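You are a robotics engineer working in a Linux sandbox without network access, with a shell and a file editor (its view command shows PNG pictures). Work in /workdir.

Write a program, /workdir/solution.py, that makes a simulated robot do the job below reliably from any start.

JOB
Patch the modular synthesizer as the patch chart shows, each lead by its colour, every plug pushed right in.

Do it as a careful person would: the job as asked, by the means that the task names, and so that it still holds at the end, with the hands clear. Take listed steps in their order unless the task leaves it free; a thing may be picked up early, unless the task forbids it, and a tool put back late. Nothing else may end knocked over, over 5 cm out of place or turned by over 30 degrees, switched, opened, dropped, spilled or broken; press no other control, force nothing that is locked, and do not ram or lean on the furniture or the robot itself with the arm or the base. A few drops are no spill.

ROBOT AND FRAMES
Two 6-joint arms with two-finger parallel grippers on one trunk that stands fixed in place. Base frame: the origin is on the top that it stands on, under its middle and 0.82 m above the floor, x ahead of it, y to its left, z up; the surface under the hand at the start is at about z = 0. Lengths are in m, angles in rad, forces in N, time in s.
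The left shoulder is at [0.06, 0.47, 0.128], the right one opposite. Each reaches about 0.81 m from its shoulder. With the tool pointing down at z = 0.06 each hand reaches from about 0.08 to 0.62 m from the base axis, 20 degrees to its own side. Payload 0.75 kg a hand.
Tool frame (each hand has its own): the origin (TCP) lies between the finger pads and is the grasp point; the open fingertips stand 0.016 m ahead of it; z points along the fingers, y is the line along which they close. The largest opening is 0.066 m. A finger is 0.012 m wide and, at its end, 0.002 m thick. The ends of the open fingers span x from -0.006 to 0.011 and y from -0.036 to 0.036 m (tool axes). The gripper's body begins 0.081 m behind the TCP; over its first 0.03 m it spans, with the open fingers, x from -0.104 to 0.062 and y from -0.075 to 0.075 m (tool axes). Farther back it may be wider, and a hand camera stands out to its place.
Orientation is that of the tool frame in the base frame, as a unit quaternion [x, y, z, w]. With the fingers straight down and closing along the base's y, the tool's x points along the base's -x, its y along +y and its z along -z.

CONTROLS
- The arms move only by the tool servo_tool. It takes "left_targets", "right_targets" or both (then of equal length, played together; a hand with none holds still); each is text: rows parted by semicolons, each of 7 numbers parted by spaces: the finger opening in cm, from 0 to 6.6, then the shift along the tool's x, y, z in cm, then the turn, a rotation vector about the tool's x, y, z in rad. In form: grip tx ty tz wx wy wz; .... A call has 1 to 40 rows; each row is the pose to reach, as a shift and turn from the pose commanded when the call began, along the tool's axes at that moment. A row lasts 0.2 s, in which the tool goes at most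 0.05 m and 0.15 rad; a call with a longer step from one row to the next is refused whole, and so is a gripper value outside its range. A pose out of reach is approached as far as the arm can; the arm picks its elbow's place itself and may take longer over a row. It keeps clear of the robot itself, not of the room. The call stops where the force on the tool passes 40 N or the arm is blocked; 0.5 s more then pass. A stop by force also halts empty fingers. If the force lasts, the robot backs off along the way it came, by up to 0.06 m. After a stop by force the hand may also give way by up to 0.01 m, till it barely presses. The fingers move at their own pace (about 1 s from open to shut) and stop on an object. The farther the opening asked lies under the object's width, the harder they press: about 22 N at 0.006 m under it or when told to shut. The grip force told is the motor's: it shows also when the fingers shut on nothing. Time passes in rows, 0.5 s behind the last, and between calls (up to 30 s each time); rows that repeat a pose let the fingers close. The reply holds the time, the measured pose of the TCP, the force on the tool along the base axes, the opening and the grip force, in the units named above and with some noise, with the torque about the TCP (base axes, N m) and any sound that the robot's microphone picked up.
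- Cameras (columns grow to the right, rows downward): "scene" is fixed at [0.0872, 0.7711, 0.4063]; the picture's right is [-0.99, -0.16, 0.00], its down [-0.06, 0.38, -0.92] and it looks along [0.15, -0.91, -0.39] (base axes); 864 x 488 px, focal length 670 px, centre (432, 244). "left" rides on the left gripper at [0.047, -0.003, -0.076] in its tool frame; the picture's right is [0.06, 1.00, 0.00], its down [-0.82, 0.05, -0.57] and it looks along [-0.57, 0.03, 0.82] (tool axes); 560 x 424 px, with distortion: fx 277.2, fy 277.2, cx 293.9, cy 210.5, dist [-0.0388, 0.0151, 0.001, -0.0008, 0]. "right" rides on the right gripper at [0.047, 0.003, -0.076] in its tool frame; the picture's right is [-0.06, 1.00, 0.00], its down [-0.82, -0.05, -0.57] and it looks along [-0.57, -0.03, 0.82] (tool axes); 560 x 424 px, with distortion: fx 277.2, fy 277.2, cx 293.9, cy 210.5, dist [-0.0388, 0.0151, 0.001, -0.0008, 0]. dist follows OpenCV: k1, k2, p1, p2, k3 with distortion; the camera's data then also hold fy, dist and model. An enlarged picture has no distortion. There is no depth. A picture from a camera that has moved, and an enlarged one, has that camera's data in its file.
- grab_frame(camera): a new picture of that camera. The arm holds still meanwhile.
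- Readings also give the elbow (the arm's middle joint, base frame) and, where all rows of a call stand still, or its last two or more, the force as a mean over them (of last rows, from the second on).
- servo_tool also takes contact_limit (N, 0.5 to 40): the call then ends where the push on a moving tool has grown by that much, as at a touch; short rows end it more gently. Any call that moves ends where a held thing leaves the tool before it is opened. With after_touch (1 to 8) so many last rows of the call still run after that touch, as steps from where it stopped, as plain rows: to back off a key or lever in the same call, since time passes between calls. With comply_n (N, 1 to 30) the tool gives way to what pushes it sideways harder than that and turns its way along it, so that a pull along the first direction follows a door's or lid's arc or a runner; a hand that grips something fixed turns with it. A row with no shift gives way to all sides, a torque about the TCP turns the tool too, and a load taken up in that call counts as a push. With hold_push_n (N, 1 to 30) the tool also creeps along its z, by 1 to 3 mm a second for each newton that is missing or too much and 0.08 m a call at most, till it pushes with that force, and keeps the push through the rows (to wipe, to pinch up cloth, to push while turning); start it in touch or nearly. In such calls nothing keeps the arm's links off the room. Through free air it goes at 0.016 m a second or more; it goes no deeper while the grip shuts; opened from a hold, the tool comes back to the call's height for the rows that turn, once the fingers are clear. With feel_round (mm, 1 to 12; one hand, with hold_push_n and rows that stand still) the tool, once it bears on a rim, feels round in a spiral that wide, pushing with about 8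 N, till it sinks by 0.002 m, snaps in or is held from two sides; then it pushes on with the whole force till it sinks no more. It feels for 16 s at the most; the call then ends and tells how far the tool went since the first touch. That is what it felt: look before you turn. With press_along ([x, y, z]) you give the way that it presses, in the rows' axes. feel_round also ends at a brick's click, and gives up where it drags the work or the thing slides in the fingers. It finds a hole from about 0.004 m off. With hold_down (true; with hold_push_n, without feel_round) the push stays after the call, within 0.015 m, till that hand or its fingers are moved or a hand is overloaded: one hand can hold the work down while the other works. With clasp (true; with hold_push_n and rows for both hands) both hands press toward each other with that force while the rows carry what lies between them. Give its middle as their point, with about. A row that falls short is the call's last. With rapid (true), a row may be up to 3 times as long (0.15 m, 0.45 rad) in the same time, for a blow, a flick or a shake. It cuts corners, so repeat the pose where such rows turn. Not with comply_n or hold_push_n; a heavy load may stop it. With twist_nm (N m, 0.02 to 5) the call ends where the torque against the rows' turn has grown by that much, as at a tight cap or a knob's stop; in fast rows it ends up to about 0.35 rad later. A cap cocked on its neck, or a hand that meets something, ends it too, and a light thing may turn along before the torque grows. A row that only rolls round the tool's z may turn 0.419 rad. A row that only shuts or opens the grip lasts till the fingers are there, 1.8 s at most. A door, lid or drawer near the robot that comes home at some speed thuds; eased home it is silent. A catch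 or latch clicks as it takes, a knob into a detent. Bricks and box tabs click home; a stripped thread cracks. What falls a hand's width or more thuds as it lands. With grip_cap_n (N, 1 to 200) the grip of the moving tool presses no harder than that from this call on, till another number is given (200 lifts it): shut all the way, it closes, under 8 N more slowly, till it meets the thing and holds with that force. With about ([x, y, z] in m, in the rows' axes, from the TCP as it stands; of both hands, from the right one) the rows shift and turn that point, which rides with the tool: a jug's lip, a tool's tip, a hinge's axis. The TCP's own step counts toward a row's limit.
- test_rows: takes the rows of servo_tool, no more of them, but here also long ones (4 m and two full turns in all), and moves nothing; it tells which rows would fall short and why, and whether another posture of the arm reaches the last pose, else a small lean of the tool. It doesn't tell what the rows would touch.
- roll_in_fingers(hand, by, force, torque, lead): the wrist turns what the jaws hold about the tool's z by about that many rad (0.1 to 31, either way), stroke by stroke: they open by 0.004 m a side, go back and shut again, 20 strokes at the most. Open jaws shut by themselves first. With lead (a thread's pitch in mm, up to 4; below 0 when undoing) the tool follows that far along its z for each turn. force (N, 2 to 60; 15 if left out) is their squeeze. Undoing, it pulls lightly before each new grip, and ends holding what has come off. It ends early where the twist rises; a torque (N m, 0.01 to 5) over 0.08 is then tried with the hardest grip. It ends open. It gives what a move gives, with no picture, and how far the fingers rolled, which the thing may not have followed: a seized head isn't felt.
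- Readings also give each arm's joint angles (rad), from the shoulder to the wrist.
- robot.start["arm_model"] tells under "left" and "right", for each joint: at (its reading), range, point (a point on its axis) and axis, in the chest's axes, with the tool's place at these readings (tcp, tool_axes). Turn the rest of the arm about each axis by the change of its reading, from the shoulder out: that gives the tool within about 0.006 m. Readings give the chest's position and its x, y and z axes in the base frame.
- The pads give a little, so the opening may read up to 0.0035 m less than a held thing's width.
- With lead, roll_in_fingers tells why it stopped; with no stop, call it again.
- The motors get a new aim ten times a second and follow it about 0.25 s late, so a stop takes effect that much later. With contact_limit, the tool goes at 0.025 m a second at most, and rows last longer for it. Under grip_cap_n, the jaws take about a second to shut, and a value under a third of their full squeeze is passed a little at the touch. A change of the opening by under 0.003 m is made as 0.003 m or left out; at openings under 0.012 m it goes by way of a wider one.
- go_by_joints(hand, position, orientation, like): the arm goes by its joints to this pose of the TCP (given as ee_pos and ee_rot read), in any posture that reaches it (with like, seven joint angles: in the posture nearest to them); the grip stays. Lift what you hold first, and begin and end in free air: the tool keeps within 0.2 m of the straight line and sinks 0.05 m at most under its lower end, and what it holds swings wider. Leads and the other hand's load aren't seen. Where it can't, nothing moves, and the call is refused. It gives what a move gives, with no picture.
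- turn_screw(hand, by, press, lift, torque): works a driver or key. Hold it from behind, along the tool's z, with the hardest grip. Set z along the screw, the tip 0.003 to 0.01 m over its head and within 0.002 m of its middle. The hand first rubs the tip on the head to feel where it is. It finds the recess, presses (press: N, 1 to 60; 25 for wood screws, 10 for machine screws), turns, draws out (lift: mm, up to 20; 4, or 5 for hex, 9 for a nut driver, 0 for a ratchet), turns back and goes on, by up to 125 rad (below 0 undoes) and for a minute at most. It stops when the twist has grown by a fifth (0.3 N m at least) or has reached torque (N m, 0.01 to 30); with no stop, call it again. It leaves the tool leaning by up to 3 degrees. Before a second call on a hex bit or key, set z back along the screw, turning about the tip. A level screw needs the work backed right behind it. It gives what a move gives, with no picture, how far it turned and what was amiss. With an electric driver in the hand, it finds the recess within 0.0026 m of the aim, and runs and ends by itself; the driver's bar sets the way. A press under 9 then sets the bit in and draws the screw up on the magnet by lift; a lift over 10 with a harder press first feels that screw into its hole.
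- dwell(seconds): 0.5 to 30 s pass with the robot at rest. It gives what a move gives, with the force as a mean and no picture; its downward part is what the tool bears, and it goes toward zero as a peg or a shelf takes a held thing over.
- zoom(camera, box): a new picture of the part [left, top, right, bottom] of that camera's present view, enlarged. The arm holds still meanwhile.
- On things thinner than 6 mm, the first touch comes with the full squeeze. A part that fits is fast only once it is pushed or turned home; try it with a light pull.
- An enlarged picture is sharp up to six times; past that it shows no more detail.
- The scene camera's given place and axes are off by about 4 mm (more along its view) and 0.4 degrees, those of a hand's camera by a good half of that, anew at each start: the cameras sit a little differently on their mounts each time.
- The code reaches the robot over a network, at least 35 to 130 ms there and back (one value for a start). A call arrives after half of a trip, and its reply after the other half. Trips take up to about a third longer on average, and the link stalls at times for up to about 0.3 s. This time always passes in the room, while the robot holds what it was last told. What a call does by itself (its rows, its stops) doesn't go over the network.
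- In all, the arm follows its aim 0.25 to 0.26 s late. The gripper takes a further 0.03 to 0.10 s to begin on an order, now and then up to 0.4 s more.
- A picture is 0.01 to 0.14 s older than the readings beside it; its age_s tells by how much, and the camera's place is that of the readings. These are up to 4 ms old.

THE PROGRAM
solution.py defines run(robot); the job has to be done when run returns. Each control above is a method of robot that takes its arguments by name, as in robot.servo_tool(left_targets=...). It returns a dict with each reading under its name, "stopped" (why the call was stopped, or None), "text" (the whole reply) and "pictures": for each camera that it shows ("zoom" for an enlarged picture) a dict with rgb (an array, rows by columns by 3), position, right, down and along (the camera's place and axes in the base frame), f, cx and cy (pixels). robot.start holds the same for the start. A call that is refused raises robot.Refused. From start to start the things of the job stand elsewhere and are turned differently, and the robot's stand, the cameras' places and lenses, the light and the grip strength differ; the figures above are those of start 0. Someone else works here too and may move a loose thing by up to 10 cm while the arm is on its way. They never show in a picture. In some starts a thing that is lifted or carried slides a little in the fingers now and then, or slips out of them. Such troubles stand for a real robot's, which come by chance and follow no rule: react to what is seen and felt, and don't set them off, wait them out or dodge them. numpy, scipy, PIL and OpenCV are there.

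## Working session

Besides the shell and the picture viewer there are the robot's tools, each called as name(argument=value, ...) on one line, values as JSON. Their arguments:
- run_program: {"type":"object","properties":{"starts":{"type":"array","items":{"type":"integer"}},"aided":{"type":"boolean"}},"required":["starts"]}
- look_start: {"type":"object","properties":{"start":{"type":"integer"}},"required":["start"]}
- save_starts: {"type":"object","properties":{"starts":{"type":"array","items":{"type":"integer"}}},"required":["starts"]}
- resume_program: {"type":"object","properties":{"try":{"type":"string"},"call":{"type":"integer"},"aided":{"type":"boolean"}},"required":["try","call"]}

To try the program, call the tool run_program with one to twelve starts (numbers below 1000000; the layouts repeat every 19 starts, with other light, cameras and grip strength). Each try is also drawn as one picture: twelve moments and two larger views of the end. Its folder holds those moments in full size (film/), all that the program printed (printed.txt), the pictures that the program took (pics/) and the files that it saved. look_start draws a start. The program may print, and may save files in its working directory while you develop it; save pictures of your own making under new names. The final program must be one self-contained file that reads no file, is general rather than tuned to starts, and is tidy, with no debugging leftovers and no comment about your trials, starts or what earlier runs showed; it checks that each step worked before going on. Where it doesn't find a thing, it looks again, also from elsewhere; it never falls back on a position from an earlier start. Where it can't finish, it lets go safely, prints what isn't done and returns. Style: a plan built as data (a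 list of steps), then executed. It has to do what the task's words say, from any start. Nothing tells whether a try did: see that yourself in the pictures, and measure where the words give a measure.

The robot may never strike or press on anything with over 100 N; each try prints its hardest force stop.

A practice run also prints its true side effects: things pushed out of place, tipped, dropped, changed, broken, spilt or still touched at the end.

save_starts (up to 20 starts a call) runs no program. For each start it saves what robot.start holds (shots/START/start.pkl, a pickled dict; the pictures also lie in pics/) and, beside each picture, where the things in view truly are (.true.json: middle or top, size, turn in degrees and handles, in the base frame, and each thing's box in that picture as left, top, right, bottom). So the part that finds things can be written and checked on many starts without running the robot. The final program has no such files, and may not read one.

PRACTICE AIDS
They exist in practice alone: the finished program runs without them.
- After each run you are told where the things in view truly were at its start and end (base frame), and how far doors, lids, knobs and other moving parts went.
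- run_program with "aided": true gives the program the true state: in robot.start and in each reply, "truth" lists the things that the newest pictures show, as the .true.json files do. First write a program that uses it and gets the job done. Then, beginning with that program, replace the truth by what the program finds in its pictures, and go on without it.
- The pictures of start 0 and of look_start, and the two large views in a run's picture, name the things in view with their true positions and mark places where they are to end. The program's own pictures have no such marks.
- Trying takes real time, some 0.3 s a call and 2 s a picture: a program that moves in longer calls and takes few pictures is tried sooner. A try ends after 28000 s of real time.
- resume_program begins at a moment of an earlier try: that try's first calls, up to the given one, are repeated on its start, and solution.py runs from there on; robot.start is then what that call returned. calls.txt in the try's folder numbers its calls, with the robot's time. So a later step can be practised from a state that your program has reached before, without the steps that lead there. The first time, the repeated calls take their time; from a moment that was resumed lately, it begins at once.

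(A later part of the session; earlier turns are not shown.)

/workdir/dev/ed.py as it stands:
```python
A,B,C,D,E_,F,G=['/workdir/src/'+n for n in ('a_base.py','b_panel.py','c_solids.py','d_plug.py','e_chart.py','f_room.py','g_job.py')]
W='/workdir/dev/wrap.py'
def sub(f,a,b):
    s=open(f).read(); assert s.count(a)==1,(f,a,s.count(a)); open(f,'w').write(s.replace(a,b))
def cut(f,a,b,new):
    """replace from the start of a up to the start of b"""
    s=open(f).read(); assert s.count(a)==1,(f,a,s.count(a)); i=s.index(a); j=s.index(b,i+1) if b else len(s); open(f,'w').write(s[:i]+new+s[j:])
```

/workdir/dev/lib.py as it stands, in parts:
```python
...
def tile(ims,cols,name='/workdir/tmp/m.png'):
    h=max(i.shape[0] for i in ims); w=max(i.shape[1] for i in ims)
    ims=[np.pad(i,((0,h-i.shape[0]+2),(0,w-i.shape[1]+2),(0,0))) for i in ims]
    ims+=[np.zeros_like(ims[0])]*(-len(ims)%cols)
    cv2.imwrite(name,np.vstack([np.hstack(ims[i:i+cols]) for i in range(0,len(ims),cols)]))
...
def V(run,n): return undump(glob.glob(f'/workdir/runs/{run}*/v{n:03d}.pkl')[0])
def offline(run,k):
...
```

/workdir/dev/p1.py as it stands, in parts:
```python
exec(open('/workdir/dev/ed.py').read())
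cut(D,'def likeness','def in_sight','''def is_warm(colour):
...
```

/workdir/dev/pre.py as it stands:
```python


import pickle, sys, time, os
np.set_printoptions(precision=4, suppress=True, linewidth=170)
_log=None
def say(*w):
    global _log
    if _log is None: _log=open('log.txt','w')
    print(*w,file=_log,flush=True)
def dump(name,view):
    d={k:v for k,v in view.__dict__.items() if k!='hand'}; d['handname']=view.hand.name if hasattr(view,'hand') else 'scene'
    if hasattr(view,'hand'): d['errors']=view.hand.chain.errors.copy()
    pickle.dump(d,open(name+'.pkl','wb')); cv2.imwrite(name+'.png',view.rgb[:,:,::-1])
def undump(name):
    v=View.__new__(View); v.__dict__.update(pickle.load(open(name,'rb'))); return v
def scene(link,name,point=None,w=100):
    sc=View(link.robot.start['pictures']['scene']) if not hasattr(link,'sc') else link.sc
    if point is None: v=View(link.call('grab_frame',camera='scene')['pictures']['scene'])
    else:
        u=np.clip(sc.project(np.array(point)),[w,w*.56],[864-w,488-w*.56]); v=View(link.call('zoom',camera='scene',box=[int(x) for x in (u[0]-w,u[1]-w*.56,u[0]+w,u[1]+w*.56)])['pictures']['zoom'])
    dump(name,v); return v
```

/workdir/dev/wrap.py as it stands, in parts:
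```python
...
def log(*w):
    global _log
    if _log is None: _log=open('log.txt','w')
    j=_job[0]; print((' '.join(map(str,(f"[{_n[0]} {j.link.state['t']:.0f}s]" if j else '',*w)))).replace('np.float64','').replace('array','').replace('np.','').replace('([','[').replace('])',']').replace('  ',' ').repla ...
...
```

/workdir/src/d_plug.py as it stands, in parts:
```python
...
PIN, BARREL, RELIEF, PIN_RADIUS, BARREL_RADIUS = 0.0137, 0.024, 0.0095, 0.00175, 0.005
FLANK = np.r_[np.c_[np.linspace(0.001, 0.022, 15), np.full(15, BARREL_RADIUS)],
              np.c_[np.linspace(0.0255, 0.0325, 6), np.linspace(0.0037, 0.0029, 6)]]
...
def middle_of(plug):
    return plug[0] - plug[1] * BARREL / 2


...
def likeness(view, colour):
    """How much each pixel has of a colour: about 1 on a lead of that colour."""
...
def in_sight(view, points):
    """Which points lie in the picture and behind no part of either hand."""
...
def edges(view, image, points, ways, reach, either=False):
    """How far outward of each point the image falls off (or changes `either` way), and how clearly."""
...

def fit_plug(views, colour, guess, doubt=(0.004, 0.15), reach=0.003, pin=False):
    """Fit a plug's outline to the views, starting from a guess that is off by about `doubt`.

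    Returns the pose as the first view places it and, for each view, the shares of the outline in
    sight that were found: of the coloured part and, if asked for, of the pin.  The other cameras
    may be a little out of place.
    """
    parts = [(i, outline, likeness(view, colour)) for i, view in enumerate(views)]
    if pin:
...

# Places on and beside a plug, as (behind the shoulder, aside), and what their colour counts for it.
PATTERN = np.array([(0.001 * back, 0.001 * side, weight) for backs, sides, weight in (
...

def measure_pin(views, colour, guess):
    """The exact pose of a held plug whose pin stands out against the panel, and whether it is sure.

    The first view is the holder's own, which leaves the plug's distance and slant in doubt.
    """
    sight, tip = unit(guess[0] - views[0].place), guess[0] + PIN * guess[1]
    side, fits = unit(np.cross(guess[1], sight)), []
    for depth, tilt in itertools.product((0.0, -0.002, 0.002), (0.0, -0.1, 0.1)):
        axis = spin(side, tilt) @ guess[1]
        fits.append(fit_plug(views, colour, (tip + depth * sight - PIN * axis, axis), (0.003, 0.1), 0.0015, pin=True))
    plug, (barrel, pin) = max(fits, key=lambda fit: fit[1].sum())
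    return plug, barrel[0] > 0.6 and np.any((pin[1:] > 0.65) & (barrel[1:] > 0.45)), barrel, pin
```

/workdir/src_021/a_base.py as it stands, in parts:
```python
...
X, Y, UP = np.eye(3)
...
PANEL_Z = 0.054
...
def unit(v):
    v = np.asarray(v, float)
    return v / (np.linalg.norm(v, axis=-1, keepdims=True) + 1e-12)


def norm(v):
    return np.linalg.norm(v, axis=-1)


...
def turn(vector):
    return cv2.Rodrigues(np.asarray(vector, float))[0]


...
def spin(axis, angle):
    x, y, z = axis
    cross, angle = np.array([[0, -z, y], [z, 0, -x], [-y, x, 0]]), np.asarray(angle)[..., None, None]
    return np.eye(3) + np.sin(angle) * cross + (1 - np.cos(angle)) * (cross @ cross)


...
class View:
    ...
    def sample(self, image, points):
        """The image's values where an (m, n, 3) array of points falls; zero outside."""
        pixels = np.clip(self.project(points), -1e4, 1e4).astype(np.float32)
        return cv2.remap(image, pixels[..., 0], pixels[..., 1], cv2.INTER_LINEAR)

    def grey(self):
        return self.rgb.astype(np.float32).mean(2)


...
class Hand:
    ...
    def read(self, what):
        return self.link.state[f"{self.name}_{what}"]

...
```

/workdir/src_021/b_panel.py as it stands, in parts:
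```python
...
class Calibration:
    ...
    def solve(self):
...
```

```bash
cd /workdir; cat > dev/e30.py <<'EOF'
exec(open('/workdir/dev/ed.py').read())
cut(D,'def fit_plug(','# Places on and beside a plug','''def fit_plug(views, colour, guess, doubt=(0.004, 0.004, 0.15), reach=0.003, pin=False):
    """Fit a plug's outline to the views, from a guess whose place, height and way are off by about `doubt`.

    Returns the pose as the first view places it and, for each view, the shares of the outline in
    sight that were found: of the coloured part, of its rims and, if asked for, of the pin.  The
    other cameras may be a little out of place.
    """
    count, size = len(views), 6 + 4 * len(views)
    parts = [(i, outline, likeness(view, colour)) for i, view in enumerate(views)]
    if pin:
        parts += [(i, pin_outline, 4 * np.log(cv2.GaussianBlur(view.grey(), (0, 0), 1.0) + 10)) for i, view in enumerate(views)]
    plug, slack = guess, np.zeros((count, 4))
    spread = np.r_[np.repeat(doubt, (2, 1, 3)), [1e-5, 1e-5, 1e-5, 0.0002], np.tile([0.0004, 0.0004, 0.0004, 0.0002], count - 1)]
    for reach in (reach, reach, 0.6 * reach, 0.0012, 0.0008, 0.0008):
        centre, rows, found = middle_of(plug), [], []
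        for k, (i, shape, image) in enumerate(parts):
            points, ways = shape(plug, views[i].place)
            seen = in_sight(views[i], points)
            if shape is pin_outline:
                seen &= views[i].sample(np.abs(views[i].chroma), (points + 0.001 * ways)[None])[0] < 0.4
            points, ways = points[seen], ways[seen]
            rows.append(np.zeros((len(points), size)))
            rows[-1][:, :6] = np.c_[ways, np.cross(points - centre, ways)]
            rows[-1][:, 6 + 4 * i:10 + 4 * i] = np.c_[ways, np.full(len(ways), shape is outline)]
            miss, clarity = edges(views[i], image, points + slack[i, :3], ways, reach, shape is pin_outline)
            found.append([miss + ways @ slack[i, :3], clarity, np.full(len(ways), k), np.flatnonzero(seen) >= 2 * len(FLANK)])
        rows, (misses, clarity, part, on_rim) = np.vstack(rows), np.hstack(found)
        back = np.r_[middle_of(guess) - centre, np.cross(plug[1], guess[1]), np.zeros(size - 6)]
        weight = clear = (clarity > 0.2) * 1.0
        for scale in (reach / 2, reach / 4, reach / 6):
            info = rows.T @ (rows * weight[:, None]) / scale ** 2 + np.diag(spread ** -2.0)
            x = np.linalg.solve(info, rows.T @ (misses * weight) / scale ** 2 + back / spread ** 2)
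            weight = clear / (1 + ((rows @ x - misses) / scale) ** 2) ** 2
        axis, slack = turn(x[3:6]) @ plug[1], x[6:].reshape(-1, 4)
        plug = centre + x[:3] + axis * BARREL / 2, axis
    good = clear * (np.abs(rows @ x - misses) < 0.0003)

    def shares(first, among, least):
        return np.array([good[among & (part == k)].sum() / max(np.sum(among & (part == k)), least)
                         for k in range(first, first + count)])

    return plug, (shares(0, True, 20), shares(0, on_rim > 0, 10), shares(count, True, 20))


''')
cut(D,'def measure_pin(',None,'''def measure_pin(views, colour, guess):
    """The exact pose of a held plug whose pin stands out against the panel, and whether it is sure.

    The first view is the holder's own, which leaves the plug's distance and slant in doubt.
    """
    sight, tip = unit(guess[0] - views[0].place), guess[0] + PIN * guess[1]
    side, fits = unit(np.cross(guess[1], sight)), []
    for depth, tilt in itertools.product((0.0, -0.002, 0.002), (0.0, -0.1, 0.1)):
        axis = spin(side, tilt) @ guess[1]
        fits.append(fit_plug(views, colour, (tip + depth * sight - PIN * axis, axis), (0.003, 0.003, 0.1), 0.0015, pin=True))
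    plug, (barrel, _, pin) = max(fits, key=lambda fit: np.sum(fit[1][0] + fit[1][2]))
    return plug, np.sum((pin > 0.65) & (barrel > 0.4)) >= 2


def measure_seat(views, colour, place):
    """How far a plug stands out of the jack at `place`; None if the views don't show that."""
    fits = [fit_plug(views, colour, (place + z * UP, -UP), (0.0007, 0.003, 0.03), 0.0015) for z in np.arange(0, 0.014, 0.0025)]
    plug, (whole, rims, _) = max(fits, key=lambda fit: np.sum(fit[1][0] + fit[1][1]))
    sure = np.any((whole > 0.6) & (rims > 0.6)) or np.sum((whole > 0.4) & (rims > 0.4)) >= 2
    return plug[0][2] - place[2] if sure and norm((plug[0] - place)[:2]) < 0.0025 else None
''')
EOF
python3 dev/e30.py
cat > dev/an11.py <<'EOF'
exec(open('/workdir/dev/lib.py').read())
import re,time
ims=[]; seen=0
for run in ('021_start2','021_start0','021_start5'):
    job=offline(run,1); last=None; c=0; out=[]
    for l in open(f'/workdir/runs/{run}/log.txt'):
        m=re.search(r'measure \[(\d+),(\d+)\]',l)
        if m: last=[int(m[1]),int(m[2])]
        if 'plug_in' in l or 'set_plug' in l: c=0
        if ' enter (' in l:
            c+=1
            if c>1 and 'False' in l: continue
            vs=[V(run,n) for n in last]; t=time.time(); p,sure=measure_pin(vs,vs[0].colour,vs[0].fit); o=vs[0].fit
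            d=(p[0]+PIN*p[1]-o[0]-PIN*o[1])*1e3
            sh=fit_plug(vs,vs[0].colour,p,(.001,.001,.02),.001,True)[1]
            print(run[-1],last,'T' if 'True' in l else 'f',d.round(1),sure,sh[0].round(1),sh[2].round(1))
print(time.time()-t)
EOF
python3 dev/an11.py
```

```text
2 [31, 32] T [ 0.4  0.6 -0.2] True [1.  0.9] [1. 1.]
2 [44, 45] T [-0.2 -3.4  2.3] False [0.9 0.7] [0.8 0.4]
2 [71, 72] T [-0.1  0.3  0.1] True [0.6 0.9] [0.9 0.7]
2 [84, 85] T [-0.2  0.2  0. ] True [0.6 0.9] [1. 1.]
2 [97, 98] T [ 0.1  0.2 -0. ] True [0.9 0.9] [1. 1.]
2 [110, 111] f [ 0.   0.9 -0.2] True [0.6 0.8] [1. 1.]
2 [114, 115] T [ 0.1  1.1 -0.3] True [0.7 0.7] [1. 1.]
2 [127, 128] T [-0.6 -0.4 -0.2] False [0.5 0.8] [0.9 0.5]
2 [140, 141] T [ 0.4 -0.4 -0.3] True [0.8 0.8] [1.  0.8]
2 [160, 161] T [-2.1 -0.5  0.8] False [0.9 0.4] [1.  0.4]
2 [177, 178] T [0.3 0.3 0.1] True [1.  0.8] [1. 1.]
2 [194, 195] f [-0.5  1.1 -0.2] True [1.  0.9] [0.9 1. ]
2 [203, 204] f [ 0.2 -0.1 -0.2] False [0.7 0.8] [0. 1.]
2 [212, 213] T [ 0.2  0.6 -0.2] True [0.9 0.9] [1.  0.8]
2 [235, 236] f [-0.2  0.3 -0.1] False [0.9 0.5] [0.3 0.7]
2 [244, 245] f [-0.7  1.1 -0.1] False [0.7 0.6] [0.2 0.9]
2 [253, 254] f [-0.5  0.8 -0.1] False [0.7 0.7] [0.4 1. ]
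2 [274, 275] f [-0.2 -0.1  0. ] True [0.7 0.8] [0.8 0.7]
2 [283, 284] T [-0.2 -0.3  0. ] True [0.7 0.8] [0.6 0.8]
0 [33, 34] T [0.2 0.3 0. ] False [0.8 0.8] [1.  0.4]
0 [59, 60] T [ 0.   0.6 -0.3] False [0.9 0.6] [0.9 0.6]
0 [74, 75] T [-0.2  0.4 -0.4] True [0.7 0.9] [0.8 0.8]
0 [105, 106] T [0.1 0.1 0. ] True [0.6 0.8] [1.  0.9]
0 [118, 119] T [0.1 0.  0. ] True [0.8 0.9] [1.  0.8]
0 [136, 137] T [-0.3 -0.4 -0.3] True [0.8 0.8] [1.  0.7]
0 [151, 152] f [-3.2 -1.2 -0.4] True [0.7 0.6] [1. 1.]
0 [157, 158] T [-0.6 -0.3  0.1] True [0.5 0.8] [1.  0.9]
0 [174, 175] f [ 0.8 -1.3 -0.2] False [0.7 0.5] [0.9 0.5]
0 [176, 177] T [0.  0.1 0.1] False [0.6 0.7] [1.  0.5]
0 [191, 192] T [-0.1 -0.1  0. ] False [0.8 0.8] [0.6 0.4]
0 [204, 205] T [ 0.3 -0.2 -0.1] True [0.9 0.9] [1. 1.]
0 [217, 218] f [-0.   0.3  0. ] False [0.7 0.8] [0.4 0.8]
0 [226, 227] T [-0.1 -0.4  0.1] True [0.8 0.9] [0.8 1. ]
0 [244, 245] T [0.  0.1 0.1] False [0.6 0.8] [0.5 0.4]
5 [32, 33] T [ 0.2  0.4 -0.1] False [1.  0.6] [1.  0.6]
5 [65, 66] f [-0.   0.6 -0.2] True [1.  0.9] [1.  0.9]
5 [67, 68] T [-0.2  1.3 -0.2] True [0.8 0.9] [1. 1.]
5 [82, 83] T [-0.5  0.9 -0.7] True [0.7 0.8] [0.8 0.9]
5 [97, 98] T [0.5 0.4 0. ] True [0.8 0.8] [1. 1.]
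5 [132, 133] T [-0.1 -0.4 -0.2] True [0.8 0.9] [0.8 1. ]
5 [143, 144] T [0.1 0.2 0. ] True [0.8 1. ] [1.  0.8]
5 [156, 157] T [ 0.1 -0.4 -1.4] False [0.8 0.1] [1.  0.6]
5 [175, 176] T [ 0.3  0.4 -0.1] True [0.7 0.8] [1.  0.9]
5 [214, 215] f [ 0.9  2.1 -0.6] False [0.9 0.5] [1.  0.6]
5 [223, 224] f [ 0.1  1.9 -0.7] False [0.9 0.4] [1.  0.6]
5 [232, 233] f [-0.1  1.  -0.2] False [0.7 0.6] [1.  0.6]
5 [249, 250] f [ 0.6  1.5 -1.1] False [1.  0.4] [0.8 0.4]
5 [258, 259] f [0.2 0.  0.2] False [0.9 0.5] [0.7 0.3]
5 [260, 261] T [ 0.3 -0.9 -0.2] False [0.9 0.4] [0.8 0.4]
5 [287, 288] T [-0.2  0.4 -0.4] False [0.8 0.3] [1. 1.]
5 [300, 301] T [ 0.2  0.4 -0.2] True [0.9 0.7] [1.  0.8]
5 [317, 318] T [-0.7  0.6 -0.2] False [0.7 0.5] [0.8 0.4]
1.1798009872436523
```

```bash
cd /workdir; cat > dev/an13.py <<'EOF'
exec(open('/workdir/dev/lib.py').read())
import re,time
for run in ('021_start2','021_start0','021_start5'):
    L=open(f'/workdir/runs/{run}/log.txt').read().split('\n'); out=[]; pushed=False
    for i,l in enumerate(L):
        m=re.search(r'plug_in \w+ \((\d),(\d)\)',l)
        if m: jack=(int(m[1]),int(m[2])); pushed=False
        if 'enter (True' in l: pushed=True
        if 'pick_up' in l or 'SAY' in l: pushed=False
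        m=re.search(r'measure \[(\d+),(\d+)\]',l)
        if m and pushed:
            vs=[V(run,int(m[k])) for k in (1,2)]; o=vs[0].fit
            place=np.r_[vs[0].guess[0][:2],PANEL_Z]
            h=measure_seat(vs,vs[0].colour,place); h1=[measure_seat([v],v.colour,place) for v in vs]
            f=lambda h:'  - ' if h is None else f'{h*1e3:4.1f}'
            out.append(f"{m[1]}{'h' if vs[0].opening<.015 else 'r'} old{f(o[0][2]-PANEL_Z)} new{f(h)} [{f(h1[0])}{f(h1[1])}]")
    print(run); print('\n'.join(' | '.join(out[i:i+4]) for i in range(0,len(out),4)))
EOF
python3 dev/an13.py
```

```text
021_start2
33h old-0.3 new-0.3 [-0.8-0.0] | 35r old-0.4 new-0.2 [ 0.4 0.7] | 46h old 1.4 new 4.8 [ 3.3 9.2] | 48h old 0.3 new 3.4 [ 3.1  - ]
50r old 6.6 new  -  [ 1.412.9] | 73h old-0.4 new-0.3 [-0.4 0.1] | 75r old-0.3 new 0.1 [-0.4 0.2] | 86h old-0.5 new-0.5 [  -  0.5]
88r old-0.3 new-0.2 [ 0.2 0.3] | 99h old-0.4 new-0.4 [-0.9 0.1] | 101r old-0.4 new-0.3 [-0.6-0.3] | 116h old-0.4 new-0.3 [-0.5-0.3]
118r old-0.4 new-0.2 [-0.1-1.1] | 129h old-0.4 new-0.4 [-1.6 0.2] | 131r old-0.2 new-0.2 [-0.2 1.5] | 142h old-0.0 new-0.1 [-0.3-0.3]
144r old-0.2 new-0.0 [ 0.9-0.7] | 162h old-1.8 new-1.4 [-1.5  - ] | 164r old-0.4 new-0.6 [-2.3  - ] | 179h old-0.5 new-0.4 [-0.6 0.8]
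181r old-0.3 new-0.3 [-0.4 0.2] | 214h old-0.5 new-0.4 [-0.7-0.0] | 216r old-0.5 new-0.3 [-0.4-0.4] | 285h old-0.3 new-0.2 [-0.8  - ]
287r old-0.5 new-0.5 [  -  0.3]
021_start0
35h old-0.5 new-0.4 [-1.5 0.2] | 37r old-0.6 new-0.4 [-0.4-1.0] | 61h old-0.3 new-0.2 [-1.2 0.1] | 63r old-0.5 new-0.4 [-0.3-1.0]
76h old 2.8 new 1.5 [  -  3.1] | 78h old 3.0 new 2.5 [  -   - ] | 80h old 3.8 new 2.8 [ 2.1  - ] | 82r old-0.0 new 0.4 [ 4.1 0.7]
107h old-0.4 new-0.3 [-0.6-0.0] | 109r old-0.2 new-0.2 [-0.3 0.1] | 120h old-0.4 new-0.3 [-0.9 0.2] | 122r old-0.3 new 0.1 [-0.6 0.0]
138h old 4.3 new 4.5 [ 4.9 4.6] | 140h old-0.3 new-0.3 [-0.2-0.3] | 142r old-0.5 new-0.3 [ 0.3-0.1] | 159h old-0.3 new  -  [  -   - ]
178h old-0.6 new-0.3 [  -  0.3] | 180r old-0.3 new-0.1 [ 0.2-0.5] | 193h old-0.3 new-0.9 [-1.2  - ] | 206h old 0.7 new-0.4 [-0.7  - ]
208r old 0.2 new 0.6 [ 0.8  - ] | 228h old-0.4 new-0.1 [-1.1  - ] | 230r old-0.4 new-0.3 [ 0.1-0.8] | 246h old 1.8 new 1.8 [  -  2.6]
248h old 3.6 new 3.7 [ 3.3 4.8] | 250h old 3.0 new 3.0 [ 2.6 3.7] | 252r old 5.1 new 5.3 [ 6.2  - ]
021_start5
34h old-0.3 new-0.3 [-0.8  - ] | 36r old-0.2 new-0.3 [-0.6  - ] | 69h old-0.1 new-0.2 [-0.4-0.3] | 71r old-0.3 new-0.4 [-1.1 0.8]
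84h old-0.5 new-0.2 [ 0.5-0.1] | 86r old-0.3 new-0.4 [-0.8 0.1] | 99h old 3.8 new 3.9 [ 3.4 4.4] | 101h old 3.7 new 3.9 [ 3.7 5.1]
103h old 4.0 new 3.6 [ 2.9 5.6] | 105r old 4.7 new 5.4 [ 5.0 5.0] | 134h old-0.1 new-0.1 [-0.4 0.1] | 136r old-0.1 new-0.0 [ 0.7 0.1]
145h old-0.2 new-0.2 [-0.5-0.1] | 147r old-0.1 new 0.1 [ 0.3 0.0] | 158h old-1.2 new-0.6 [-0.8 0.3] | 160r old-0.5 new-0.4 [-0.5  - ]
262h old-0.8 new-0.5 [-0.5  - ] | 264r old-0.8 new-0.8 [-1.1  - ] | 289h old-0.3 new-0.2 [-0.1 0.1] | 291r old-0.3 new-0.3 [-0.2  - ]
302h old-0.4 new-0.3 [-0.7-0.2] | 304r old-0.4 new-0.3 [ 0.0-0.3] | 319h old 4.3 new 4.7 [  -   - ] | 321h old-0.3 new  -  [  -  0.3]
323r old-0.3 new-0.1 [ 0.6-0.8]
```

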